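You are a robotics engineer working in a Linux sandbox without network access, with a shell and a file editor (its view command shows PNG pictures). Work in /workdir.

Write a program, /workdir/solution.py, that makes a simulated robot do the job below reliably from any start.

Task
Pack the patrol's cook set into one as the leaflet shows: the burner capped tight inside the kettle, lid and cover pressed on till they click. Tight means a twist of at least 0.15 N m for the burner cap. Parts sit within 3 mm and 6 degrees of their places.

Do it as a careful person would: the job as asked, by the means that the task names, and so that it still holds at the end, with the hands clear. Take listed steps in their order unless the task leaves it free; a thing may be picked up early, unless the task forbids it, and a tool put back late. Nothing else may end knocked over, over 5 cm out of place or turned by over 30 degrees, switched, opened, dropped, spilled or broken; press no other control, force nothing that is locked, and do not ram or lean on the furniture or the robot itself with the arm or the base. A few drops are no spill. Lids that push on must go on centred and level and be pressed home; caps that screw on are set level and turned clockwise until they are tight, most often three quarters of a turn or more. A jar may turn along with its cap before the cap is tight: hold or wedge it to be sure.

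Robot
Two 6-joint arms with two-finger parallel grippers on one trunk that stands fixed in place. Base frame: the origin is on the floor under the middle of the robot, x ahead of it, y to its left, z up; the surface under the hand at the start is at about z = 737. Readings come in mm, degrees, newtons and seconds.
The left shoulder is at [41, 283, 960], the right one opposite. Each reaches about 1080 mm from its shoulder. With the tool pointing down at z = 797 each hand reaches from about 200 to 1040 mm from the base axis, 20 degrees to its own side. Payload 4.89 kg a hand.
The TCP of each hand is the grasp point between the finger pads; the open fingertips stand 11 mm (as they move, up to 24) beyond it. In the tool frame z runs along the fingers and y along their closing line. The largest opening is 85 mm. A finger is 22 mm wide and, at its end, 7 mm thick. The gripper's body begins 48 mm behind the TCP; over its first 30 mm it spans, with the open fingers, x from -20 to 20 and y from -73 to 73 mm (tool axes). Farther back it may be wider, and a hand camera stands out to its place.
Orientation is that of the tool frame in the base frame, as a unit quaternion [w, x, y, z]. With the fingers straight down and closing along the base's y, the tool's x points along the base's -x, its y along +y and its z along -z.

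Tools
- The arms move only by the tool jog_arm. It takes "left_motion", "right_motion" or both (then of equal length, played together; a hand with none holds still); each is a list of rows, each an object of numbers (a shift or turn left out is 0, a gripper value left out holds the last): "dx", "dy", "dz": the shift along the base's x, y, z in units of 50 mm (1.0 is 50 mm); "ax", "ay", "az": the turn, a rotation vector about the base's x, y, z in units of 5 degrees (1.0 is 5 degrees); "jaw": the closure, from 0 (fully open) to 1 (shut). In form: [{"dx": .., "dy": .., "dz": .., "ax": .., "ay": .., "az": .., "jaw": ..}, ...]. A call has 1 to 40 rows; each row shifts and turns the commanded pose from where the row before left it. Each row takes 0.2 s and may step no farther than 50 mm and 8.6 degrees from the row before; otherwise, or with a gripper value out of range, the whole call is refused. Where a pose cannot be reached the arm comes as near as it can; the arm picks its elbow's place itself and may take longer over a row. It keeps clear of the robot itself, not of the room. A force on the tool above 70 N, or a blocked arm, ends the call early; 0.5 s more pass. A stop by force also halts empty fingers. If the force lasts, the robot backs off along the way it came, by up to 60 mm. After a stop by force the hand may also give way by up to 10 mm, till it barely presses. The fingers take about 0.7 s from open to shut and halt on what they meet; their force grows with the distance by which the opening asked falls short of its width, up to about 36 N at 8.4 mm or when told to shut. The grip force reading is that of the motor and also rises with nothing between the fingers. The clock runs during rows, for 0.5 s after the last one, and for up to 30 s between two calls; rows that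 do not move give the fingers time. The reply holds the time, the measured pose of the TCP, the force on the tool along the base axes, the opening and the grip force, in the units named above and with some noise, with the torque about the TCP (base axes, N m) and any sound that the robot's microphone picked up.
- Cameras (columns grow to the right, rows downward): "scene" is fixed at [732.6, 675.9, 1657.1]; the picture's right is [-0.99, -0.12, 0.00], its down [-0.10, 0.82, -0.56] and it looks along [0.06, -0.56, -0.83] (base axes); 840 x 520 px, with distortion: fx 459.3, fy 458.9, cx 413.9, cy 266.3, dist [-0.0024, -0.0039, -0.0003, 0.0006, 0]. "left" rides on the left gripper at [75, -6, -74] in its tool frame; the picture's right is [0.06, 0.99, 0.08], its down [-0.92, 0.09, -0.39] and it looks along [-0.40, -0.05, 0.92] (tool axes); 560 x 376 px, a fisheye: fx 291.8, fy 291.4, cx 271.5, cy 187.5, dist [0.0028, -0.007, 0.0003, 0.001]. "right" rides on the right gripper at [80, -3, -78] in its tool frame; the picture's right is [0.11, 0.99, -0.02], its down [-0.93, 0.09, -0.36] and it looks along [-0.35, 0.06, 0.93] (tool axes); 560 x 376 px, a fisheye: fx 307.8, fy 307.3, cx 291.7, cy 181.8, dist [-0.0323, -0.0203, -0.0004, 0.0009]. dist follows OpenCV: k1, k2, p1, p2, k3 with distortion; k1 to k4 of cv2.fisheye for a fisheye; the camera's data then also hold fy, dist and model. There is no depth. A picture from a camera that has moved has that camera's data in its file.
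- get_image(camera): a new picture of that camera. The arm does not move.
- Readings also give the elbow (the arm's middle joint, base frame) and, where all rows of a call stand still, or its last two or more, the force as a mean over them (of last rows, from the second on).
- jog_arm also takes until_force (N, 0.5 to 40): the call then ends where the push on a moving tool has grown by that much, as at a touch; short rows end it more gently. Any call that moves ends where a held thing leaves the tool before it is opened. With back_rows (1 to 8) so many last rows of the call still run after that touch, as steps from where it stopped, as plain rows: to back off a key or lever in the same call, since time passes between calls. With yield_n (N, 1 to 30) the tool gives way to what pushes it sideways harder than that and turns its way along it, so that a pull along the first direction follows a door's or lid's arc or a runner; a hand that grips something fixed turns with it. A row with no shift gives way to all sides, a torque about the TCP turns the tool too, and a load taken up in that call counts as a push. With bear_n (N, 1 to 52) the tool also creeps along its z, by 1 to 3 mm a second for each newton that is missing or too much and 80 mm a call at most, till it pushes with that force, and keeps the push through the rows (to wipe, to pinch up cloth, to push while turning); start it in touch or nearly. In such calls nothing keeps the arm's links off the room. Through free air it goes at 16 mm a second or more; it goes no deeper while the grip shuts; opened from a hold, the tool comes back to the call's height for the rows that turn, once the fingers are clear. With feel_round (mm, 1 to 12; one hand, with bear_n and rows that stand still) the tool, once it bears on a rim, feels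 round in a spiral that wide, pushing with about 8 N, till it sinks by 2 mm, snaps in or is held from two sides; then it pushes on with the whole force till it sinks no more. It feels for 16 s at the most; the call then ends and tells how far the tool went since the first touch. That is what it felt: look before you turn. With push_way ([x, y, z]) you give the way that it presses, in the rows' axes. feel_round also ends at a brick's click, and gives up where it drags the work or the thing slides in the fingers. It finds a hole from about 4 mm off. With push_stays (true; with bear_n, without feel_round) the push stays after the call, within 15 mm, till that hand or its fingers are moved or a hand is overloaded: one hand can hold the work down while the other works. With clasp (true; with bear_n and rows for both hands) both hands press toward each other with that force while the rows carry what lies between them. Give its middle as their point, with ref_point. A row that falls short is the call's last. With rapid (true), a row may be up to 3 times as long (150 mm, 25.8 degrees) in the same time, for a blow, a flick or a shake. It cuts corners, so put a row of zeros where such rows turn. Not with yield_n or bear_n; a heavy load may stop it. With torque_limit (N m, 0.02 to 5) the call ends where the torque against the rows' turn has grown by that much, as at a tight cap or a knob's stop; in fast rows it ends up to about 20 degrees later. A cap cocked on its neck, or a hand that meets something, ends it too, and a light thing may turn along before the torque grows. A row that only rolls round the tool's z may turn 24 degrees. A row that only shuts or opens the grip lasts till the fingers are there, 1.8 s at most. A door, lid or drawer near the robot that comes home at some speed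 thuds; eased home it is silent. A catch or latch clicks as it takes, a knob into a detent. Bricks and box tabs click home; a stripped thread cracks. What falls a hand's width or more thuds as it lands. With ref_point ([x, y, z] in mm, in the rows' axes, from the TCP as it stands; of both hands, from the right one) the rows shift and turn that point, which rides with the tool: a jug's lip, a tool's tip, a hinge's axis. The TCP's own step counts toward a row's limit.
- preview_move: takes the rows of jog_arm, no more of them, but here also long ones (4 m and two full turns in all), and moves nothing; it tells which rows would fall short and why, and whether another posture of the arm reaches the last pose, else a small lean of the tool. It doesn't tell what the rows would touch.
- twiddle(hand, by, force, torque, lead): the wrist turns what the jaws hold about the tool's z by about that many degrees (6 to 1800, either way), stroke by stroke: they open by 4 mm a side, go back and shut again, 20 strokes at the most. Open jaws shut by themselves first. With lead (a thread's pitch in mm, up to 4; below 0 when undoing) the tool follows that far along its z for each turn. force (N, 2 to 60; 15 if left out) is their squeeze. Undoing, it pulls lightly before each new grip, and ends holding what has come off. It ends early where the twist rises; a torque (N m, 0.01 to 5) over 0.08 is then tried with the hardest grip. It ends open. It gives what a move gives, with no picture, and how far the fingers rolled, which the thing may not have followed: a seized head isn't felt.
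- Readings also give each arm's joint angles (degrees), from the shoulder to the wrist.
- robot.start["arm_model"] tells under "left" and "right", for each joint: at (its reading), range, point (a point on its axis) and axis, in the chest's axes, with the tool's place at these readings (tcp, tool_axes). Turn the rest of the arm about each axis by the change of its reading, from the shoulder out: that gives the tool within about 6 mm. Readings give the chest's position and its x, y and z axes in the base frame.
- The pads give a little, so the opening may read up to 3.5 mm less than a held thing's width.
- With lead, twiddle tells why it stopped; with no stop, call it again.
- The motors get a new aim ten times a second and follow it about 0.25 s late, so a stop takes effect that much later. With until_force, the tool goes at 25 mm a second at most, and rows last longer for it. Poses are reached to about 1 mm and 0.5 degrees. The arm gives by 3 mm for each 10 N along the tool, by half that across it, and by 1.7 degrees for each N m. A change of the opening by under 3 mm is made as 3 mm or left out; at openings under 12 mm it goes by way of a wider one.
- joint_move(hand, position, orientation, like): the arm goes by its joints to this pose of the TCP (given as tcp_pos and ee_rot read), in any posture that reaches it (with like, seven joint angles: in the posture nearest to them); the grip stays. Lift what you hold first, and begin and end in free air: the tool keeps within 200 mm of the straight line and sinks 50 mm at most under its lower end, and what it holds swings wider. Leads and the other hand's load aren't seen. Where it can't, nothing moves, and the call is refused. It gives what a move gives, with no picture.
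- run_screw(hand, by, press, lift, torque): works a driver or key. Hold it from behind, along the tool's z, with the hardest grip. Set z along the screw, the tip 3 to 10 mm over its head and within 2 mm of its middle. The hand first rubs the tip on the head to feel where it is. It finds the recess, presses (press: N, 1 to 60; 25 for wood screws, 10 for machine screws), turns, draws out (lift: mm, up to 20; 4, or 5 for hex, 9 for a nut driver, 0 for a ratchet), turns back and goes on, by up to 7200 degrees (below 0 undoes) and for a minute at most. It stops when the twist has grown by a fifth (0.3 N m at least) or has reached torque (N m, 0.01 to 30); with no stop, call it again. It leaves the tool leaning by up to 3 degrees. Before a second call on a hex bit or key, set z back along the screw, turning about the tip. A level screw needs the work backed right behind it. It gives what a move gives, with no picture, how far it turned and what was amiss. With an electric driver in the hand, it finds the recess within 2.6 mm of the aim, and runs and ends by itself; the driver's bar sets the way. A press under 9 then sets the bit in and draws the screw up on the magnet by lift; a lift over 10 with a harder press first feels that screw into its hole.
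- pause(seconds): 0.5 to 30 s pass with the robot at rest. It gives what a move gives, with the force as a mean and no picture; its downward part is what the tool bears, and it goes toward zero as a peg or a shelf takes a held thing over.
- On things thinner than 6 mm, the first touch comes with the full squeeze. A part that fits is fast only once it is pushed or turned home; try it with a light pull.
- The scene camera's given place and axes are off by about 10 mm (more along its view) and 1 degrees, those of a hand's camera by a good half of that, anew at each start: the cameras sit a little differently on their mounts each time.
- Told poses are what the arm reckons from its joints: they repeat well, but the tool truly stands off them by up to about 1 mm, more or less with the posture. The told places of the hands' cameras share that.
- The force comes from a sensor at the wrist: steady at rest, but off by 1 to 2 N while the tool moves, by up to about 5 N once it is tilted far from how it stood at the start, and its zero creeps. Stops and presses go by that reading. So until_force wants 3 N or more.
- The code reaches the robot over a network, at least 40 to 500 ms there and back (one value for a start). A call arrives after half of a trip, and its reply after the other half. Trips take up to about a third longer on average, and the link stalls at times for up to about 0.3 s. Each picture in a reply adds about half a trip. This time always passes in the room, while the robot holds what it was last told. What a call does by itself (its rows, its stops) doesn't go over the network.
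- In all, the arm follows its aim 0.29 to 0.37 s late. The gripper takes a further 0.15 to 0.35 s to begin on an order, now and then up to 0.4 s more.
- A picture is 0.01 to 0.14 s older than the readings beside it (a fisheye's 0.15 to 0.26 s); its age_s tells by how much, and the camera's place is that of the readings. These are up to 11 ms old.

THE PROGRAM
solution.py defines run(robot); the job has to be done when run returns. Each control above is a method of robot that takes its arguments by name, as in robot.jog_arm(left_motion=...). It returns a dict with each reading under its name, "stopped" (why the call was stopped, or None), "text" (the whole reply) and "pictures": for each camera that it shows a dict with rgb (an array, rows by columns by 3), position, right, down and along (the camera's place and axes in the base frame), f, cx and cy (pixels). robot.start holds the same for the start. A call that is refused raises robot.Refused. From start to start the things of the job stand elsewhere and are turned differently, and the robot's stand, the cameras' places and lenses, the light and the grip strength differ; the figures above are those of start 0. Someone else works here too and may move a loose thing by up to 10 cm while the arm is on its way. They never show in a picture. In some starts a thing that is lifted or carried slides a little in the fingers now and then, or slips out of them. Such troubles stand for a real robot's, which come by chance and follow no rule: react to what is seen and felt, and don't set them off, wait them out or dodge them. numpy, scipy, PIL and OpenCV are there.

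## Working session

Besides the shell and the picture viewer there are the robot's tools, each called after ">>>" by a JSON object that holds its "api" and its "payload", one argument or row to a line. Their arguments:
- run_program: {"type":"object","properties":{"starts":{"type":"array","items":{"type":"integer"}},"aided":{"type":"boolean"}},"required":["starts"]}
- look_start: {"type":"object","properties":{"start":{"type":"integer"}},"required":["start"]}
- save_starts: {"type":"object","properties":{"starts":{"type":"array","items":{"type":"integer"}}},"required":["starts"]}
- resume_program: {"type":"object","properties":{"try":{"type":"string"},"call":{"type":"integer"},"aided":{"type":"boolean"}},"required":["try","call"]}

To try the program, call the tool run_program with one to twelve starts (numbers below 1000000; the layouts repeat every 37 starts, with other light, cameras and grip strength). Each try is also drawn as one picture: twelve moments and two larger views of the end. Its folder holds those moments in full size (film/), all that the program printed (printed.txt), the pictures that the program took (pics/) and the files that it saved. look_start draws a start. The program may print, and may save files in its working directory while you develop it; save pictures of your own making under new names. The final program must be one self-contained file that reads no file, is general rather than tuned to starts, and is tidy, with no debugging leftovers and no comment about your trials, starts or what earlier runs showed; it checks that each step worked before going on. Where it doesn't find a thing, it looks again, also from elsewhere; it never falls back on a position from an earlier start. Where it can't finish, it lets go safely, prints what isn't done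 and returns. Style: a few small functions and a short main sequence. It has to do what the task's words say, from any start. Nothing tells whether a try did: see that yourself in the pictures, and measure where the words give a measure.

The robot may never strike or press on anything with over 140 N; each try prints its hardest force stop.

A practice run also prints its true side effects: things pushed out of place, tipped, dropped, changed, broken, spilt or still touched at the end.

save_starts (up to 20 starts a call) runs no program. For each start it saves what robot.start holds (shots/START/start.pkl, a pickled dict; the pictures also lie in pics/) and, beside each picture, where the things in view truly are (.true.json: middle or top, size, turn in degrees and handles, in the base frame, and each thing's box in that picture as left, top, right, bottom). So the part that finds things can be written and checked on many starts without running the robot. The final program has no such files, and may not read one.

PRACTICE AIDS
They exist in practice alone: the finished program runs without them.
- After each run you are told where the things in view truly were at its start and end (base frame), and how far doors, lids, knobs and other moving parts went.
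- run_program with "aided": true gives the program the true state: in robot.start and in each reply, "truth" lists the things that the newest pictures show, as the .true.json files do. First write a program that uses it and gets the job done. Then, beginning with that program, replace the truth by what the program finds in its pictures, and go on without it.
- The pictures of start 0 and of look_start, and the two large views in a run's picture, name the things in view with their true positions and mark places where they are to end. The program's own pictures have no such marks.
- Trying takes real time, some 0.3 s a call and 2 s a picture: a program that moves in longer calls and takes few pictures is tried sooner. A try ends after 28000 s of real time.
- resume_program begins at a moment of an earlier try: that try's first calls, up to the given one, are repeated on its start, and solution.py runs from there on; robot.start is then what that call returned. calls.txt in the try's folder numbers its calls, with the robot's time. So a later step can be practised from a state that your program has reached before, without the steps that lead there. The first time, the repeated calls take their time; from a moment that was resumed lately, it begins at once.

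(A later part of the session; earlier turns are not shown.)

```bash
cd /workdir && ls && cat main.py
```

```text
__pycache__
cal0.pkl
cal1.pkl
dev.py
ds.py
ed.py
exp
geo.pkl
hist.py
main.py
mont.py
pics
runs
sh.sh
shots
solution.py
start0
summ.py
t_burn.py
t_col.py
t_crop.py
t_det.py
t_geo.py
t_geo2.py
t_geo3.py
t_hand.py
t_loc.py
t_mid.py
t_noise.py
t_plan.py
t_stack.py
t_stand.py
t_wall.py
tab.py
tab2.py
tr.sh
truth.py
v
vis0.py
vis1.py
"""Packs the cook set: nests the pots, caps the burner in the kettle, presses lid and cover on.

Every part is round, so the hand cameras find it by its circular edges.
Units are mm, degrees and newtons. A pose is [x, y, z, yaw, pitch, roll] of the TCP;
with all angles zero the fingers point straight down and the camera is on the robot's side.
"""
from collections import namedtuple
from copy import copy
from dataclasses import dataclass, replace

import cv2
import numpy as np
from scipy.signal import fftconvolve
from scipy.spatial import ConvexHull
from scipy.spatial.transform import Rotation

DOWN = Rotation.from_quat([0, 1, 0, 0])
UP = np.array([0, 0, 1, 0, 0, 0.])
REACH = 804       # longest usable stretch from shoulder to wrist
SEEN = .3         # match score from which a part counts as found
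CENTRED = 1.1     # a part farther than this from its place is set again
TIGHT = .21       # twist, N m, that the cap has to withstand
GREEN, BRASS, GREY, ANY = (-1.25, 1, 0), (0, 1, -1.25), (0, -1, 1.3), (0, 0, 0)


class Trouble(Exception):
    """A step did not turn out as it should, and may be tried again."""


class Hopeless(Exception):
    """The job cannot be finished."""


@dataclass(eq=False)
class Part:
    name: str
    host: str        # the part that it is centred on
    radius: float
    height: float
    seat: float      # height of its foot over the table when it is set in its place
    wall: float      # radius of the wall to pinch; 0 for a grip across the middle
    width: float     # its thickness between the fingers
    depth: float     # how far the fingertips reach below its top to pack it ...
    deep: float      # ... and to move it about on the table
    tint: tuple      # weights of red, green and blue whose sum its colour makes positive
    rings: list      # edges as (radius, height, 1 if brighter outside, -1 if darker, else 0)
    drop: float = 0  # height from which it slides home where the fingers have no room to follow
    foot: np.ndarray = None   # where the middle of its underside was last seen

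    def resize(self, factor):
        for size in ('radius', 'height', 'seat', 'wall', 'width', 'depth', 'deep'):
            setattr(self, size, getattr(self, size) * factor)
        self.rings = [(r * factor, h * factor, sign) for r, h, sign in self.rings]

    @property
    def rims(self):
        """The edges that neither its wall nor its contents can hide."""
        return [ring for ring in self.rings if ring[1] > 8]


def cook_set():
    """The parts at their nominal size, in the leaflet's order."""
    return [
        Part('stand', '', 82.8, 48, 0, 80.8, 3, 16, 16, GREEN,
             [(82.6, 47.2, 0), (80.8, 48.1, 1), (79, 5.6, -1)]),
        Part('large billy', 'stand', 77, 51.9, 3.85, 75, 3, 6.5, 16, GREY,
             [(77, 52, -1), (75.2, 51.1, 1), (73.1, 5.3, -1)]),
        Part('medium billy', 'stand', 71.3, 55.9, 7.7, 69, 3, 6.5, 16, GREY,
             [(71.2, 56, -1), (69.5, 55, 1), (67.3, 5.3, -1)]),
        Part('small billy', 'stand', 65.5, 59.6, 11.55, 63.1, 3, 6.5, 16, GREY,
             [(65.4, 59.6, -1), (63.7, 58.6, 1), (61.5, 5.3, -1)]),
        Part('kettle', 'stand', 59.7, 59.6, 15.4, 44.9, 3, 8, 9, GREY,
             [(44.6, 60.6, 1), (47, 60.8, -1), (25.9, 5.2, -1)]),
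        Part('burner', 'kettle', 24, 25, 19.25, 0, 41, 7, 7.5, BRASS,
             [(18.1, 25.9, 1), (19.8, 26.4, -1), (24.1, 18.8, 0)]),
        Part('flame ring', 'burner', 16.4, 17.4, 34.7, 0, 31.2, 6.5, 13, GREY,
             [(10.3, 18.5, 1), (15.7, 18.4, -1)]),
        Part('cap', 'burner', 24, 19.6, 39.9, 0, 47.7, 8, 15, GREY,
             [(22.5, 20.3, -1), (23.9, 19, 1)]),
        Part('simmer ring', 'cap', 28, 13.5, 45.5, 0, 56, 7, 10, BRASS,
             [(11.3, 14.6, 1), (27.2, 14.4, 0)], drop=6.5),
        Part('lid', 'kettle', 47.6, 22.1, 70.5, 0, 20.6, 11, 11, GREY,
             [(10.6, 21.7, 1), (47.8, 9.2, 0)]),
        Part('cover', 'stand', 86.4, 74.6, 43.5, 0, 30.5, 19, 19, GREEN,
             [(14.9, 75, 0), (81.3, 53.5, 0)]),
    ]


# ---------------------------------------------------------------- geometry

def unit(angle):
    return np.array([np.cos(np.radians(angle)), np.sin(np.radians(angle))])


def apart(a, b):
    """Horizontal distance."""
    return np.linalg.norm(a[..., :2] - b[..., :2], axis=-1)


def grid_between(low, high, step):
    return np.moveaxis(np.mgrid[low[0]:high[0]:step, low[1]:high[1]:step], 0, -1)


def attitude(pose):
    return Rotation.from_euler('ZYX', pose[-3:], degrees=True) * DOWN


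def angles(rotation, near_yaw):
    yaw, pitch, roll = (rotation * DOWN.inv()).as_euler('ZYX', degrees=True)
    return near_yaw + (yaw - near_yaw + 180) % 360 - 180, pitch, roll


def row_between(start, end):
    turn = (attitude(end) * attitude(start).inv()).as_rotvec(degrees=True)
    return dict(zip(('dx', 'dy', 'dz', 'ax', 'ay', 'az'), np.r_[(end - start)[:3] / 50, turn / 5].tolist()))


def outline(rings):
    """Points round each ring, from the middle of the part's foot."""
    circle = unit(np.arange(0, 360, 6)).T
    return np.array([np.c_[r * circle, np.full(len(circle), h)] for r, h, _ in rings])


def fingertip(gap):
    """How far the fingertips stand beyond the TCP at this opening."""
    return np.interp(gap, [0, 26, 40, 51, 65, 75, 85], [23.5, 23.3, 21.9, 20, 17, 14.3, 10.8])


# ---------------------------------------------------------------- seeing

class View:
    """A picture of a hand's fisheye camera; `error` is the turn and shift of its mount."""

    def __init__(self, picture, error):
        self.picture, self.error = picture, error
        self.position = np.array(picture['position'])
        self.axes = np.array([picture[axis] for axis in ('right', 'down', 'along')])
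        self.centre = np.array([picture['cx'], picture['cy']])
        self.image = cv2.GaussianBlur(np.float32(picture['rgb']), (0, 0), .6)

    def filtered(self, tint):
        """The same view, showing only how strong this colour is: grey edges vanish in it."""
        view = copy(self)
        view.image = np.dstack([self.image @ np.float32(np.sign(tint))] * 3)
        return view

    def project(self, points, error=None):
        error = self.error if error is None else error
        axes = Rotation.from_rotvec(error[:3], degrees=True).as_matrix() @ self.axes
        rays = (points - self.position) @ axes.T + error[3:]
        across = np.hypot(rays[..., :1], rays[..., 1:2]) + 1e-9
        theta = np.arctan2(across, rays[..., 2:])
        theta *= np.polyval([*self.picture['dist'][::-1], 1], np.minimum(theta, 1.2) ** 2)
        return rays[..., :2] * theta / across * [self.picture['f'], self.picture['fy']] + self.centre

    def shows(self, pixels):
        inside = ((pixels > 2) & (pixels < np.array(self.image.shape[1::-1]) - 3)).all(-1)
        return inside & (apart(pixels, self.centre) < .95 * self.picture['f'])

    def sample(self, pixels):
        return cv2.remap(self.image, np.float32(pixels), None, cv2.INTER_CUBIC,
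                         borderMode=cv2.BORDER_REPLICATE)

    def from_above(self, grid, z):
        """Colours, edges (complex, of length below 1) and coverage of a level plane."""
        pixels = self.project(np.dstack([grid, np.full(grid.shape[:2], z)]))
        covered = self.shows(pixels) & (apart(grid, self.position) < 330 + .5 * (self.position[2] - z))
        colours = cv2.GaussianBlur(self.sample(pixels), (0, 0), .7)
        slope = np.gradient(colours, axis=0) + 1j * np.gradient(colours, axis=1)
        return colours, slope * (covered / np.sqrt((abs(slope) ** 2).sum(2) + 25))[..., None], covered

    def edges_near(self, pixels, normals, signs, blur):
        """For each pixel, the distance along its normal to an edge, and that edge's clearness."""
        steps = np.linspace(-2.5, 2.5, int(10 * blur) | 1) * blur
        lines = pixels[:, None] + normals[:, None] * steps[:, None]
        beside = normals[:, None, ::-1] * [1, -1]
        slope = np.gradient(np.mean([self.sample(lines + k * beside) for k in (-1, 0, 1)], 0), steps, axis=1)
        energy = (slope ** 2).sum(2) * (slope.sum(2) * signs[:, None] >= 0) * np.exp(-.5 * (steps / blur) ** 2)
        return energy ** 2 @ steps / ((energy ** 2).sum(1) + 1e-9), energy.max(1) / (energy.max(1) + 30)


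def ring_kernel(radius, order):
    """Averages round a circle, turning each value back by `order` times its direction."""
    span = np.arange(-int(radius) - 3, int(radius) + 4)
    offsets = -(span[:, None] + 1j * span)
    weights = np.exp(-(abs(offsets) - radius) ** 2 / .7)
    return weights / weights.sum() * np.exp(-1j * order * np.angle(offsets))


def match(views, part, grid, slack=1):
    """How well, from 0 to 1, the views show the part standing at each grid point."""
    def round_circle(field, radius, order=0):
        return fftconvolve(field, ring_kernel(radius / (grid[1, 0, 0] - grid[0, 0, 0]), order), 'same').real

    total = coverage = 0
    for view in views:
        score = 0
        for radius, height, sign in part.rings:
            colours, edges, covered = view.from_above(grid, part.foot[2] + height)
            edge = round_circle((edges ** 2).sum(2), radius, 2)
            if sign:
                edge = (edge + sign * round_circle(edges.sum(2) / 3 ** .5, radius, 1)) / 2
            score = score + edge / len(part.rings)
        tint = round_circle(covered * (colours @ part.tint) / (colours.mean(2) + 20), .82 * radius)
        total = total + cv2.dilate(score + 3 * np.minimum(tint, 0), np.ones((slack, slack)))
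        coverage = coverage + round_circle(covered, radius)
    return total / np.maximum(coverage + .2, 1)


def fit(views, rings, pixels_of, guess, spread, blurs):
    """Adjusts the parameters of pixels_of(view, parameters) till the rings lie on edges."""
    signs, spread = np.array(rings)[:, 2:], np.array(spread)
    change = np.zeros(len(guess))
    for blur in blurs:
        normal_matrix, pull = np.eye(len(guess)) * blur ** 2, -change * blur ** 2
        for view in views:
            now = guess + spread * change
            pixels = pixels_of(view, now)
            shown = view.shows(pixels)
            if not shown.any():
                continue
            normals = (np.roll(pixels, -1, 1) - np.roll(pixels, 1, 1))[shown][:, ::-1] * [-1, 1]
            normals /= np.linalg.norm(normals, axis=1, keepdims=True)
            misses, clearness = view.edges_near(pixels[shown], normals, (signs * shown)[shown], blur)
            slopes = np.array([((pixels_of(view, now + nudge) - pixels)[shown] * normals).sum(1) * 1e3
                               for nudge in np.diag(spread) * 1e-3])
            weighted = slopes * clearness / (1 + (2 * misses / blur) ** 2)
            normal_matrix += weighted @ slopes.T
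            pull += weighted @ misses
        change += np.linalg.solve(normal_matrix, pull)
    return guess + spread * change


def locate(view, part, span):
    """Where the view shows the part, within span of its last place, and how well."""
    border = span + part.radius + 5
    grid = grid_between(part.foot - border, part.foot + border, 1.)
    score = np.where(apart(grid, part.foot) < span, match([view], part, grid), -1)
    guess = np.r_[grid.reshape(-1, 2)[score.argmax()], part.foot[2]]
    foot = fit([view], part.rings, lambda _, foot: view.project(outline(part.rings) + foot),
               guess, [5, 5, 1], (2, 1.5, 1.5, 1, 1, 1))
    return foot[:2], score.max()


# ---------------------------------------------------------------- moving

class Arm:
    def __init__(self, robot, side):
        self.robot, self.side, self.reply = robot, side, robot.start
        self.sign = 1 if side == 'left' else -1
        self.base = np.add(robot.start['arm_model'][side]['point'][0], robot.start['chest position'])
        self.aim = self.pose   # the commanded pose, from which the next rows start
        self.heard = ''
        camera, to_tool = robot.start['pictures'][side], attitude(self.aim).inv()
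        self.camera_place = to_tool.apply(camera['position'] - self.aim[:3])
        self.sight_behind = np.degrees(camera['cy'] / camera['fy'] + np.arcsin(to_tool.apply(camera['along'])[0]))
        self.camera_error = np.zeros(6)

    def read(self, name):
        return self.reply[f'{self.side}_{name}']

    @property
    def pose(self):
        position = np.array(self.read('tcp_pos'))
        rotation = Rotation.from_quat(np.roll(self.read('ee_rot'), -1))
        return np.r_[position, angles(rotation, self.heading(position))]

    def heading(self, point):
        """Direction of the arm's plane with the hand over this point: the middle of its yaws."""
        x, y = point[:2] - self.base[:2]
        return np.degrees(np.arctan2(y, x) + self.sign * np.arcsin(133 / np.hypot(x, y)))

    def stretch(self, pose):
        """Distance from the shoulder to the first wrist joint in this pose."""
        along = attitude(pose).apply([0, 0, 1])
        wrist = pose[:3] - 242 * along
        normal = np.r_[unit(self.heading(wrist) + 90), 0]
        link = np.cross(along, normal)
        span = wrist - 100 * link / np.linalg.norm(link) - self.base
        return np.linalg.norm(span - normal * (span @ normal))

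    def within_reach(self, pose):
        pose = np.array(pose, float)
        while self.stretch(pose) > REACH + 3:
            pose[:2] -= 2 * unit(self.heading(pose))
        return pose

    def play(self, poses, step=40, gap=None, rest=2, **limits):
        """Goes through the poses, setting the opening on the way; returns why it stopped, if it did."""
        way = [self.aim]
        for start, end in zip([self.aim, *poses], poses):
            count = int(max(np.linalg.norm((end - start)[:3]) / step, abs(end - start)[3:].sum() / min(step, 8))) + 1
            way += [self.within_reach(pose) for pose in np.linspace(start, end, count + 1)[1:]]
        rows = [row_between(a, b) for a, b in zip(way, way[1:])] + [{'dx': 0} for _ in range(rest)]
        if gap is not None:
            rows[0]['jaw'] = float(max(1 - gap / 85, 0))
        for first in range(0, len(rows), 40):
            self.reply = self.robot.jog_arm(**{f'{self.side}_motion': rows[first:first + 40]}, **limits)
            self.heard += str(self.reply.get('heard') or '')
            if self.reply['stopped'] or 'out of reach' in self.reply['text']:
                self.aim = self.pose
                return self.reply['stopped'] or 'out of reach'
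        miss = self.pose - way[-1]
        self.aim = way[-1] + (.5 * miss if poses and abs(miss[2]) < 2 else 0)

    def move(self, *poses, **options):
        if stopped := self.play(poses, **options):
< truncated lines 350-548 >
...lf.parts[name] for name in ('stand', 'cover', 'lid', 'simmer ring', 'flame ring')]
        for yaw in (0, 40, -40):
            views += self.overviews(yaw)
            missing = self.find(views, distinct, slack=4)
            if len(missing) < 3:
                self.calibrate(views, [p for p in distinct if p not in missing], 10, (8, 8, 6, 6, 4, 4, 3, 2, 2))
                missing = self.find(views, parts)
            if not missing:
                break
        else:
            raise Hopeless('not found: ' + ', '.join(part.name for part in missing))
        self.outline_area(views)
        heights = []
        for arm in self.arms[::-1]:
            heights.append(self.touch_table(arm))
            views += self.views_around(arm)
        self.z = np.mean(heights) if np.ptp(heights) < 3 else min(heights)
        self.calibrate(views, parts, .01, (10, 8, 6, 4, 3, 2, 2, 1.5, 1.5, 1, 1))

    def look_round(self):
        """Finds the loose parts anew, and the stand by the innermost billy that it holds."""
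        loose, pot = [part for part in self.parts.values() if part not in self.stack], self.visible(self.stack[:4][-1])
        for part in loose:
            part.foot[2] = self.z
        views = []
        for yaw in (0, 40):
            views += self.overviews(yaw)
            if not (missing := self.find(views, loose + [pot])):
                return self.note(self.stack[0], pot.foot[:2])
        raise Hopeless('not found upright on the table: ' + ', '.join(part.name for part in missing))

    def close_view(self, arm, part):
        """A view from straight above the part, with the hand leaning so that all of it shows."""
        top = part.foot[2] + part.height
        z = max(top + 2.6 * part.radius, self.standing()[:, 3].max() + 115)
        lean = max(np.degrees(np.arctan2(part.radius + 14, z - top)) - arm.sight_behind, 0)
        turns = [[yaw, lean, 0] for yaw in arm.heading(part.foot) + arm.sign * np.arange(0, 161, 20)]
        poses = [np.r_[[*part.foot[:2], z] - attitude(turn).apply(arm.camera_place), turn] for turn in turns]
        self.go(arm, min(poses, key=lambda pose: max(arm.stretch(pose), REACH)))
        return arm.look()

    def confirm(self, arm, *parts):
        """Measures places from close above the first part; it is trouble if one has moved."""
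        view = self.close_view(arm, parts[0])
        for part in parts:
            if part in self.stack and part.tint != GREY:
                silhouette = replace(part, rings=[(*max(part.rings)[:2], -1)], tint=ANY)
                place, score = locate(view.filtered(part.tint), silhouette, 8)
            else:
                place, score = locate(view, self.visible(part), 8)
            if score < (SEEN / 2 if self.holds(part) else SEEN):
                self.look_round()
                raise Trouble(f'the {part.name} was not where it had been')
            self.note(part, place)


# ---------------------------------------------------------------- handling

def clearance(bench, grasp, foot):
    """Least distance of the open fingers, the gripper and its camera from the other parts."""
    half, tip = grasp.part.width / 2 + 8, fingertip(grasp.part.width)
    sections = [(0, 11, half + 7), (20, 12, half + 13), (38, 14, half + 17), (48, 19, half + 32),
                (62, 20, 72), (95, 38, 30)]
    hull = [[x * deep, y * wide, tip - up] for up, deep, wide in sections for x in (-1, 0, 1) for y in (-1, 1)]
    hull += [[x, y, -55] for x in (65, 100) for y in (-22, 22)]
    pose, others = grasp.pose(foot), bench.standing(but=[grasp.part])
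    points = (attitude(pose).apply(hull) + pose[:3])[:, None]
    others = others[apart(others, foot) > 15]
    return np.maximum(apart(points, others) - others[:, 2], points[..., 2] - others[:, 3]).min(initial=99)


def choose_grasp(bench, part, depth, twist):
    """The most upright grasp that a hand reaches, clear of the neighbours and near this twist."""
    lifted = np.r_[part.foot[:2], bench.z + 95]
    for lean in (0, 10, 18, 26, 34, 42):
        grasps = [Grasp(arm, part, part.deep if lean else depth, turn, side, lean)
                  for arm in bench.arms for turn in range(-160, 161, 10) for side in (-1, 1)
                  if not lean or abs(turn) > 120]
        gaps = {grasp: clearance(bench, grasp, part.foot) for grasp in grasps if grasp.reaches(lifted)}
        if max(gaps.values(), default=0) > 2:
            return max((grasp for grasp in gaps if gaps[grasp] > 2),
                       key=lambda grasp: 6 * min(gaps[grasp], 14) - .5 * abs(grasp.twist - twist)
                       - .3 * max(grasp.arm.stretch(grasp.pose(lifted)), 600)
                       - 200 * (bench.holds(part) and grasp.arm is not bench.working))
    raise Trouble(f'no hand can get at the {part.name}')


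def grip(bench, grasp):
    """Takes hold of the part, after a last look at whether it still stands there."""
    arm, part = grasp.arm, grasp.part
    pose = grasp.pose(part.foot)
    above = pose + (grasp.depth + 7) * UP
    bench.go(arm, above, gap=max(part.width + (4.5 if bench.holds(part) else 13), 13))
    arm.settle(above)
    if not bench.holds(part):
        place, score = locate(arm.look(), part, 12)
        if score < SEEN / 2 or apart(place, part.foot) > 3.5:
            raise Trouble('it has moved')
    if arm.feel(pose, slowly=1) > 2:
        raise Trouble('the fingers met something')
    arm.settle(pose)
    arm.open_to(0)
    if not grasp.holds():
        raise Trouble('the fingers did not close on it')


def carry(bench, grasp, foot, margin=17):
    """Carries the held part over the others, to where it is about to enter its place."""
    arm, part = grasp.arm, grasp.part
    over = bench.standing(but=[part])[:, 3].max() + margin - foot[2]
    pose = grasp.pose(foot)
    arm.travel(pose + UP * (margin + 2 if part.radius < 40 else over), pose[2] + over, step=22)


def lower(grasp, foot, misjudged, drop=0):
    """Lowers the held part to foot, allowing for a slide, and feeling round for the way in."""
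    arm, part = grasp.arm, grasp.part
    if not grasp.holds():
        raise Trouble('it slipped out')
    slide = grasp.seen_slide() - misjudged
    if np.linalg.norm(slide * [1, 1, .5, part.radius / 57, part.radius / 57]) < 1.6:
        slide[:] = 0
    pose = grasp.pose(foot, slide)
    for aside in [(0, 0), *1.2 * unit(np.arange(0, 360, 60)).T, *2.4 * unit(np.arange(30, 360, 45)).T]:
        aim = pose + np.r_[aside, 0, 0, 0, 0]
        arm.settle(aim + UP * (arm.aim[2] - aim[2]))
        arm.feel(aim + (drop or -5) * UP)
        height = arm.pose[2] - pose[2] - drop
        if -4 < height < 2:
            return arm.settle(aim + UP * (height + drop + .3)) if part.wall else None
        if not 0 < height < 14:
            break
        arm.move(arm.aim + 5 * UP)
    raise Trouble(f'it came to rest {height:.0f} mm off its height')


def let_go(arm, rise):
    """Opens a little and draws the fingers off, then narrows them so that they catch nothing."""
    arm.open_to(max(arm.read('finger_gap') + 4.5, 13))
    arm.play([arm.aim + rise * UP], step=4)
    if arm.read('finger_gap') > 45:
        arm.open_to(40)


def transfer(bench, grasp, foot, drop=0):
    """Picks the part up and sets it down at foot; if that fails, puts it back where it was."""
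    arm, part = grasp.arm, grasp.part
    lifted = np.r_[foot[:2], bench.z + 95]
    turned = [grasp._replace(twist=twist) for twist in range(-160, 161, 10)]
    placing = min(turned, key=lambda other: abs(other.twist - grasp.twist) + .5 * abs(other.twist)
                  - 1e4 * other.reaches(lifted) - 40 * min(clearance(bench, other, foot), 8))
    grip(bench, grasp)
    misjudged = grasp.seen_slide()
    try:
        carry(bench, placing, foot)
        lower(placing, foot, misjudged, drop)
        part.foot = foot
    except Trouble:
        arm.open_to(0)
        if grasp.holds():
            carry(bench, grasp, part.foot, margin=35)
            lower(grasp, part.foot, misjudged)
        elif apart(arm.pose, placing.pose(foot)) < 15:
            part.foot = foot
        raise
    let_go(arm, grasp.depth + 3)


def nudge(bench, grasp, place):
    """Slides a packed part to this place."""
    arm, part = grasp.arm, grasp.part
    grip(bench, grasp)
    arm.settle(grasp.pose(np.r_[place, part.foot[2] + .7]))
    let_go(arm, grasp.depth + 3)
    bench.note(part, place)


def persist(bench, part, step):
    """Repeats step(twist), with the hand turned otherwise each time, till it reports success."""
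    for twist in (0, 40, -40, 80, -80, 20, -20, 60, -60, 0):
        try:
            if step(twist):
                return
        except Trouble as trouble:
            print(f'{part.name}: {trouble}; trying again')
            let_go(bench.working, 22)
    raise Hopeless(f'the {part.name} would not go to its place')


def free_spot(bench, part, arms, keep_clear):
    """A roomy place near the part that these arms reach, off the place meant for the stand."""
    spots = bench.spots(part.radius)
    gap = np.minimum(bench.room(spots, but=[part]).min(1), apart(spots, keep_clear) - 85) - part.radius
    far = np.max([apart(spots, arm.base) for arm in arms], 0)
    cost = apart(spots, part.foot) + 8 * np.maximum(45 - gap, 0) + 1e4 * (gap < 10) + 30 * np.maximum(far - 850, 0)
    return np.r_[spots[cost.argmin()], bench.z]


def relocate(bench, part, spot_for):
    """Moves a part across the table, to spot_for(arm)."""
    def step(twist):
        grasp = choose_grasp(bench, part, part.deep, twist)
        bench.confirm(grasp.arm, part)
        transfer(bench, grasp, spot_for(grasp.arm))
        return True

    persist(bench, part, step)


def bring_stand_near(bench):
    """Sees to it that both hands reach the stand, moving what is in its way."""
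    stand, *others = bench.parts.values()
    spots = np.vstack([stand.foot[:2], bench.spots(stand.radius)])
    gaps = bench.room(spots, but=[stand]) - stand.radius
    far = np.max([apart(spots, arm.base) for arm in bench.arms], 0)
    cost = ((gaps < 12) @ [100 + part.radius for part in others] + 1.5 * np.clip(35 - gaps, 0, 23).sum(1)
            + np.maximum(far - 820, 0) + 50 * np.maximum(far - 865, 0) + .1 * apart(spots, stand.foot))
    cost[1:] += 60
    if best := cost.argmin():
        for part in np.array(others)[gaps[best] < 12]:
            relocate(bench, part, lambda arm: free_spot(bench, part, [arm], spots[best]))
        relocate(bench, stand, lambda arm: np.r_[spots[best], bench.z])


# ---------------------------------------------------------------- packing

def lay_fingers_on(bench, part, gap, twist=0):
    """Sets the fingertips on the part's top; returns how far the part stands above its seat."""
    arm = bench.working
    bench.confirm(arm, part)
    top = bench.z + part.seat + part.height
    pose = np.r_[part.foot[:2], top + fingertip(gap), arm.heading(part.foot) + twist, 0, 0]
    bench.go(arm, pose + 14 * UP, gap)
    arm.settle(pose + 14 * UP)
    height = arm.feel(pose - 9 * UP, slowly=16) - 9
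    part.foot[2] = bench.z + part.seat + height
    return height


def lift_off(arm):
    arm.push(0)
    arm.play([arm.aim + 8 * UP], step=4)


def sits_home(bench, part):
    """Whether a part that came down by its own weight has sunk into its seat."""
    if part.wall or not bench.holds(part):
        return False
    height = lay_fingers_on(bench, part, gap=max(part.width - 28, 0))
    lift_off(bench.working)
    return abs(height) < 2


def screw_tight(bench, cap):
    """Turns the cap clockwise under the fingertips; their push keeps the burner from turning along."""
    def resists(force, torque, angle, step):
        heights.append(lay_fingers_on(bench, cap, gap=24, twist=angle / 2))
        arm.push(force)
        stopped = arm.play([arm.aim - [0, 0, angle / 180, angle, 0, 0]], step, rest=0, torque_limit=torque)
        lift_off(arm)
        return 'torque' in str(stopped)

    arm, heights = bench.working, []
    for force in (48, 48, 56, 63):
        any(resists(22, .07, 319, 8) for _ in range(3))
        if resists(force, TIGHT, 79, 4) and heights[-1] < heights[0] - 2:
            return
    raise Hopeless('the cap would not screw down tight')


def press_home(bench, lid):
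    """Presses on the knob, harder and harder, till it clicks."""
    def clicked():
        return any(sound in arm.heard for arm in bench.arms for sound in ('snap', 'click'))

    lay_fingers_on(bench, lid, gap=0)
    for force in range(10, 61, 5):
        bench.working.push(force)
        if clicked():
            break
    lift_off(bench.working)
    if not clicked():
        raise Trouble('it did not click')


def pack(bench, name, fasten=None):
    """Brings the part to the middle of its host, and fastens it if it is of that kind."""
    def step(twist):
        if not sits_home(bench, part):
            grasp = choose_grasp(bench, part, part.depth, twist)
            if grasp.lean:
                return relocate(bench, part, lambda arm: free_spot(bench, part, [arm], host.foot))
            if not bench.holds(part):
                bench.confirm(grasp.arm, host)
            bench.confirm(grasp.arm, part)
            transfer(bench, grasp, np.r_[host.foot[:2], bench.z + part.seat], part.drop)
            if part.drop:
                return sits_home(bench, part)
        if fasten:
            fasten(bench, part)
        bench.confirm(bench.working, part)
        return True

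    part = bench.parts[name]
    host = bench.parts[part.host]
    for arm in bench.arms:
        arm.heard = ''
    persist(bench, part, step)
    bench.stack.append(part)


def centre(bench, name):
    """Checks that a packed part sits in the middle of the stand, and slides it there if it doesn't."""
    def step(twist):
        bench.confirm(bench.working, stand, part)
        if apart(part.foot, stand.foot) < next(allowances):
            return True
        nudge(bench, choose_grasp(bench, part, part.depth, twist), stand.foot[:2])

    stand, part, allowances = bench.stack[0], bench.parts[name], iter(np.linspace(CENTRED, 2.8, 10))
    persist(bench, part, step)


def run(robot):
    bench = Bench(robot)
    try:
        bench.survey()
        bring_stand_near(bench)
        for name in ('large billy', 'medium billy', 'small billy', 'kettle', 'burner'):
            pack(bench, name)
            centre(bench, name)
        pack(bench, 'flame ring')
        pack(bench, 'cap', screw_tight)
        for name in ('small billy', 'kettle', 'cap'):
            centre(bench, name)
        pack(bench, 'simmer ring')
        pack(bench, 'lid', press_home)
        for name in ('small billy', 'lid'):
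            centre(bench, name)
        pack(bench, 'cover', press_home)
    except (Trouble, Hopeless, robot.Refused) as reason:
        left = [name for name, part in bench.parts.items() if part not in bench.stack]
        print(f'Stopped: {reason}. Not packed: {", ".join(left)}.')
        let_go(bench.working, 22)
    bench.park()
```

```bash
cd /workdir && cat dev.py summ.py hist.py tr.sh ed.py; ls runs | tail -30
```

```text
"""Development harness: runs a program file with logging."""
import importlib.util, json, time, traceback, functools, inspect, shutil
import numpy as np
np.set_printoptions(precision=2,suppress=True,linewidth=200)
FULL={'cooker stand':'stand','camp kettle':'kettle','spirit burner':'burner','burner cap':'cap','camp kettle lid':'lid','cooker cover':'cover','cook set leaflet':'leaflet'}
def load(path):
    shutil.copy(path,'main_used.py')
    spec=importlib.util.spec_from_file_location('prog','main_used.py'); m=importlib.util.module_from_spec(spec)
    import sys; sys.modules['prog']=m; spec.loader.exec_module(m); return m
class Proxy:
    def __init__(s,robot):
        s.r=robot; s.start=robot.start; s.Refused=robot.Refused; s.n=0; s.t=robot.start.get('time',0); s.T={}; s.depth=0; s.pics=[]; s.moves=[]
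        s.f=open('trace.txt','w',buffering=1); s.take(robot.start); s.last=robot.start; s.ctx=[]
    def take(s,g):
        seen={FULL.get(t['name'],t['name']):t for t in g.get('truth') or []}; s.T.update(seen); return seen
    def log(s,*a): print('  '*s.depth+' '.join(str(x) for x in a),file=s.f)
    def jog_arm(s,**k):
        s.n+=1; side='left' if 'left_motion' in k else 'right'; rows=k[side+'_motion']
        g=s.r.jog_arm(**k); s.t=g['time']; s.last=g
        s.moves.append(dict(call=s.n,side=side,rows=[[r.get(a,0) for a in('dx','dy','dz','ax','ay','az')] for r in rows],tcp=g[side+'_tcp_pos'],rot=g[side+'_ee_rot'],gap=g[side+'_finger_gap'],stopped=g['stopped']))
        tot=np.sum([[r.get(a,0) for a in('dx','dy','dz','ax','ay','az')] for r in rows],0)*[50,50,50,5,5,5]
        jaw=[round(85*(1-r['jaw']),1) for r in rows if 'jaw' in r]
        s.log(f'#{s.n} {s.t:.1f}s',side[0].upper()+('R' if len([1 for a in k if 'motion' in a])>1 else ''),len(rows),tot.round(1).tolist(),jaw or '',{a:b for a,b in k.items() if 'motion' not in a} or '','->',g[side+'_tcp_pos'],'F',g[side+'_ft_force'],'Tz',g[side+'_torque'][2],'gap',g[side+'_finger_gap'],('STOP '+g['stopped'][:90]) if g['stopped'] else '',('HEARD '+str(g.get('heard'))) if g.get('heard') else '')
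        return g
    def get_image(s,camera):
        s.n+=1; g=s.r.get_image(camera=camera); seen=s.take(g)
        s.pics.append(dict(call=s.n,side=camera,ctx=list(s.ctx),truth=dict(s.T),seen=list(seen),tcp=s.last.get(camera+'_tcp_pos'),rot=s.last.get(camera+'_ee_rot'),gap=s.last.get(camera+'_finger_gap'),cal=s.bench and dict(z=s.bench.z,scale=s.bench.parts['stand'].radius/82.8,err=s.bench.arms[camera=='right'].camera_error.tolist(),feet={n:p.foot.tolist() for n,p in s.bench.parts.items()})))
        s.log(f'#{s.n} picture {len(s.pics)}',camera); return g
    def __getattr__(s,name):
        f=getattr(s.r,name)
        def call(**k):
            s.n+=1; g=f(**k); s.log(f'#{s.n}',name,k,g.get('stopped'),g.get('heard')); return g
        return call
def brief(x):
    n=type(x).__name__
    if n=='Part': return f'<{x.name} {np.round(x.foot,1).tolist()}>'
    if n=='Arm': return x.side
    if n in('Bench','View','function'): return ''
    if n=='Grasp': return 'Grasp('+','.join(brief(v) for v in x)+')'
    if isinstance(x,np.ndarray): return str(x.round(2).tolist()) if x.size<10 and x.dtype!=object else f'arr{x.shape}'
    if isinstance(x,(float,np.floating)): return f'{x:.2f}'
    if isinstance(x,(list,tuple)): return '['+','.join(filter(None,(v.name if type(v).__name__=='Part' else brief(v) for v in x)))+']'
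    return str(x)
def trace(px,owner,name,after=None):
    if not hasattr(owner,name): return
    f=getattr(owner,name)
    @functools.wraps(f)
    def g(*a,**k):
        head=name+'('+', '.join(filter(None,[brief(x) for x in a]+[f'{p}={brief(v)}' for p,v in k.items()]))+')'
        px.log('>',head); px.depth+=1; px.ctx.append(head); t=time.process_time()
        try: r=f(*a,**k)
        except BaseException as e:
            px.depth-=1; px.ctx.pop(); px.log('<!',name,type(e).__name__,e); raise
        px.depth-=1; px.ctx.pop(); px.log('<',name,brief(r) if r is not None else '',after(r,*a,**k) if after else '')
        return r
    setattr(owner,name,g)
def attach(robot,path='/workdir/main.py'):
    m=load(path); px=Proxy(robot); px.bench=None
    def err(part,xy):
        t=px.T.get(part.name); return '' if t is None else f'ERR {np.round(xy[:2]-np.array(t["centre"][:2]),1).tolist()} tilt {t["tilt"]} z {t["foot_top_z"]}'
    def state(r,b,*a,**k):
        px.bench=b
        return f'z {b.z:.1f} scale {b.parts["stand"].radius/82.8:.4f} cam {[x.camera_error.round(2).tolist() for x in b.arms]}'+''.join('\n'+'  '*(px.depth+2)+brief(p)+' '+err(p,p.foot) for p in b.parts.values())
    def stack(r,b,part,*a,**k):
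        s0=px.T.get('stand')
        out='STACK '+' '.join(f'{p.name.split()[0]}{np.round(p.foot[:2]-b.stack[0].foot[:2],1).tolist()}' for p in b.stack[1:])
        if s0: out+='\n'+'  '*px.depth+'  TRUE  '+' '.join(f'{p.name.split()[0]}{(np.array(px.T[p.name]["centre"][:2])-s0["centre"][:2]).tolist()}' for p in b.stack[1:] if p.name in px.T)
        return out
    trace(px,m,'locate',lambda r,v,part,*a,**k: err(part,r[0]))
    for n in('calibrate','look_round'): trace(px,m.Bench,n,state)
    for n in('find','touch_table','survey','confirm','close_view','park'): trace(px,m.Bench,n) if n!='park' else None
    trace(px,m.Bench,'outline_area',lambda r,b,*a: np.save('area.npy',b.area) or '')
    trace(px,m.Grasp,'seen_slide',lambda r,g,*a,**k: (lambda t: f'true {t["centre"]} tilt {t["tilt"]} z {t["foot_top_z"]}' if t else '')(px.T.get(g.part.name)))
    trace(px,m,'pack',stack); trace(px,m,'centre',stack)
    skip={'locate','pack','centre','row_between','run','unit','apart','grid_between','attitude','angles','outline','fingertip','ring_kernel','match','fit','cook_set','clearance'}
    for n,f in list(vars(m).items()):
        if inspect.isfunction(f) and f.__module__=='prog' and n not in skip: trace(px,m,n)
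    for k,f in getattr(m,'FASTENERS',{}).items(): m.FASTENERS[k]=getattr(m,f.__name__)
    m.print=lambda *a: (px.log('PRINT',*a),print(f'{px.t:.0f}s #{px.n}',*a))
    return m,px
def run(robot,path='/workdir/main.py',body=None):
    m,px=attach(robot,path); t=time.process_time()
    try: (body or (lambda m,px: m.run(px)))(m,px)
    except BaseException:
        px.log(traceback.format_exc()); print(traceback.format_exc()[-900:])
    json.dump(px.pics,open('log.json','w')); json.dump(px.moves,open('moves.json','w'))
    print(f'END calls {px.n} pictures {len(px.pics)} time {px.t:.0f} cpu {time.process_time()-t:.0f}')
import sys,re,glob,numpy as np,collections
E=collections.defaultdict(list)
for d in sorted(sum((glob.glob(f'runs/{a}*') for a in sys.argv[1:]),[])):
    T=open(d+'/trace.txt').read().split('\n'); print('==',d, 'nudges',[re.search(r'<([a-z]+)',l)[1] for l in T if '> nudge' in l],'reloc',[re.search(r'<([a-z]+)',l)[1] for l in T if '> relocate' in l])
    tr=[l for l in T if 'TRUE' in l]; st=[l for l in T if 'STACK' in l]
    for l in (st[-1:]+tr[-2:-1]): print('   ',re.sub(r'\.0\b','',l.strip()).replace(', ',','))
    taps=[];inl=False
    for i,l in enumerate(T):
        if '> lower' in l: n=re.search(r'<([a-z]+)',l)[1]; c=0; inl=True
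        if inl and 'until_force' in l: c+=1
        if re.search('<!? lower',l): inl=False; taps+=[(n,c)]*(c>1)
        m=re.search(r'< locate \[.*\],(-?[\d.]+)\] ERR (\[.*?\]) tilt \d+ z \[([\d.]+)',l)
        if m:
            n=re.search(r'<([a-z]+).*, ([\d.]+)\]>, (\d+)',T[i-1]); e=np.hypot(*eval(m[2]))
            z=float(re.findall(r'calibrate  z ([\d.]+)','\n'.join(T[:i]))[-1])
            if e<12: E[n[1],'in' if float(n[2])>z+1 else 'out','hover' if n[3]=='12' else 'view'].append((e,float(m[1]),d[-3:]))
    scr='\n'.join(T); scr=scr[scr.find('> screw_tight'):scr.find('< screw_tight')]
    print('    taps',taps,'screw',re.findall(r'< lay_fingers_on (\S+)',scr),[(a,b or None) for a,b in re.findall(r"torque_limit': ([\d.]+)\}.*?gap \S+ (?:STOP stopped in row (\d+))?",scr)])
    print('    heard',[(re.search(r'#\d+',l)[0],l.split('HEARD ')[1],re.search(r'F \[.*?, .*?, (.*?)\]',l)[1]) for l in T if 'HEARD' in l])
    for l in T:
        if 'PRINT' in l: print('    ',l.strip()[6:130])
for k in sorted(E):
    e=np.array([x[:2] for x in E[k]]); print(' '.join(k).ljust(20),len(e),'rms %.2f max %.1f (%s) score min %.2f (%s) med %.2f'%(np.sqrt((e[:,0]**2).mean()),e[:,0].max(),E[k][e[:,0].argmax()][2],e[:,1].min(),E[k][e[:,1].argmin()][2],np.median(e[:,1])))
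import sys,json,numpy as np,re
d=sys.argv[1]; L=json.load(open(f'runs/{d}/log.json')); N=['stand','large billy','medium billy','small billy','kettle','burner','flame ring','cap','simmer ring','lid','cover']
ref=None;last=None
for l in L:
    if not l['ctx'] or not re.match('pack|centre',l['ctx'][0]): continue
    T=l['truth']
    if ref is None: ref=np.array(T['stand']['centre'][:2])
    row=' '.join(f"{n[:2]}({T[n]['centre'][0]-ref[0]:.0f},{T[n]['centre'][1]-ref[1]:.0f})"+(f"t{T[n]['tilt']}" if T[n]['tilt'] else '') for n in N if n in T and np.hypot(*(T[n]['centre'][:2]-ref))<30)
    if row!=last: print(l['call'],l['side'][0],'/'.join(re.sub(r'\(.*?<(\w+).*',r':\1',c).split('(')[0] for c in l['ctx'] if not re.match('persist|close_view',c)).ljust(58),row)
    last=row
#!/bin/bash
# tr.sh run from to
awk -v a="#$2 " -v b="#$3 " 'index($0,a){p=1} p{print} index($0,b){exit}' runs/$1/trace.txt | sed 's/^ *//' | grep -vE '^(> close_view|< close_view|< confirm|< let_go|< carry|. lift_off)' | cut -c1-${4:-175}
class Ed:
    def __init__(s,f='/workdir/main.py'): s.f=f; s.s=open(f).read()
    def sub(s,a,b,new):
        i=s.s.index(a); j=s.s.index(b,i); s.s=s.s[:i]+new+s.s[j:]
    def rep(s,a,b):
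        assert s.s.count(a)==1,(a,s.s.count(a)); s.s=s.s.replace(a,b)
    def save(s): open(s.f,'w').write(s.s)
004_start0
005_start16
006_start16
007_start16
008_start16
009_start16
010_start16
011_start16
012_start16
013_start0
013_start11
013_start2
013_start3
013_start5
013_start7
014_start0
015_start0
016_start111
016_start112
017_start0
018_start113
018_start114
018_start115
018_start116
019_start116
019_start117
019_start118
019_start119
019_start120
019_start121
```

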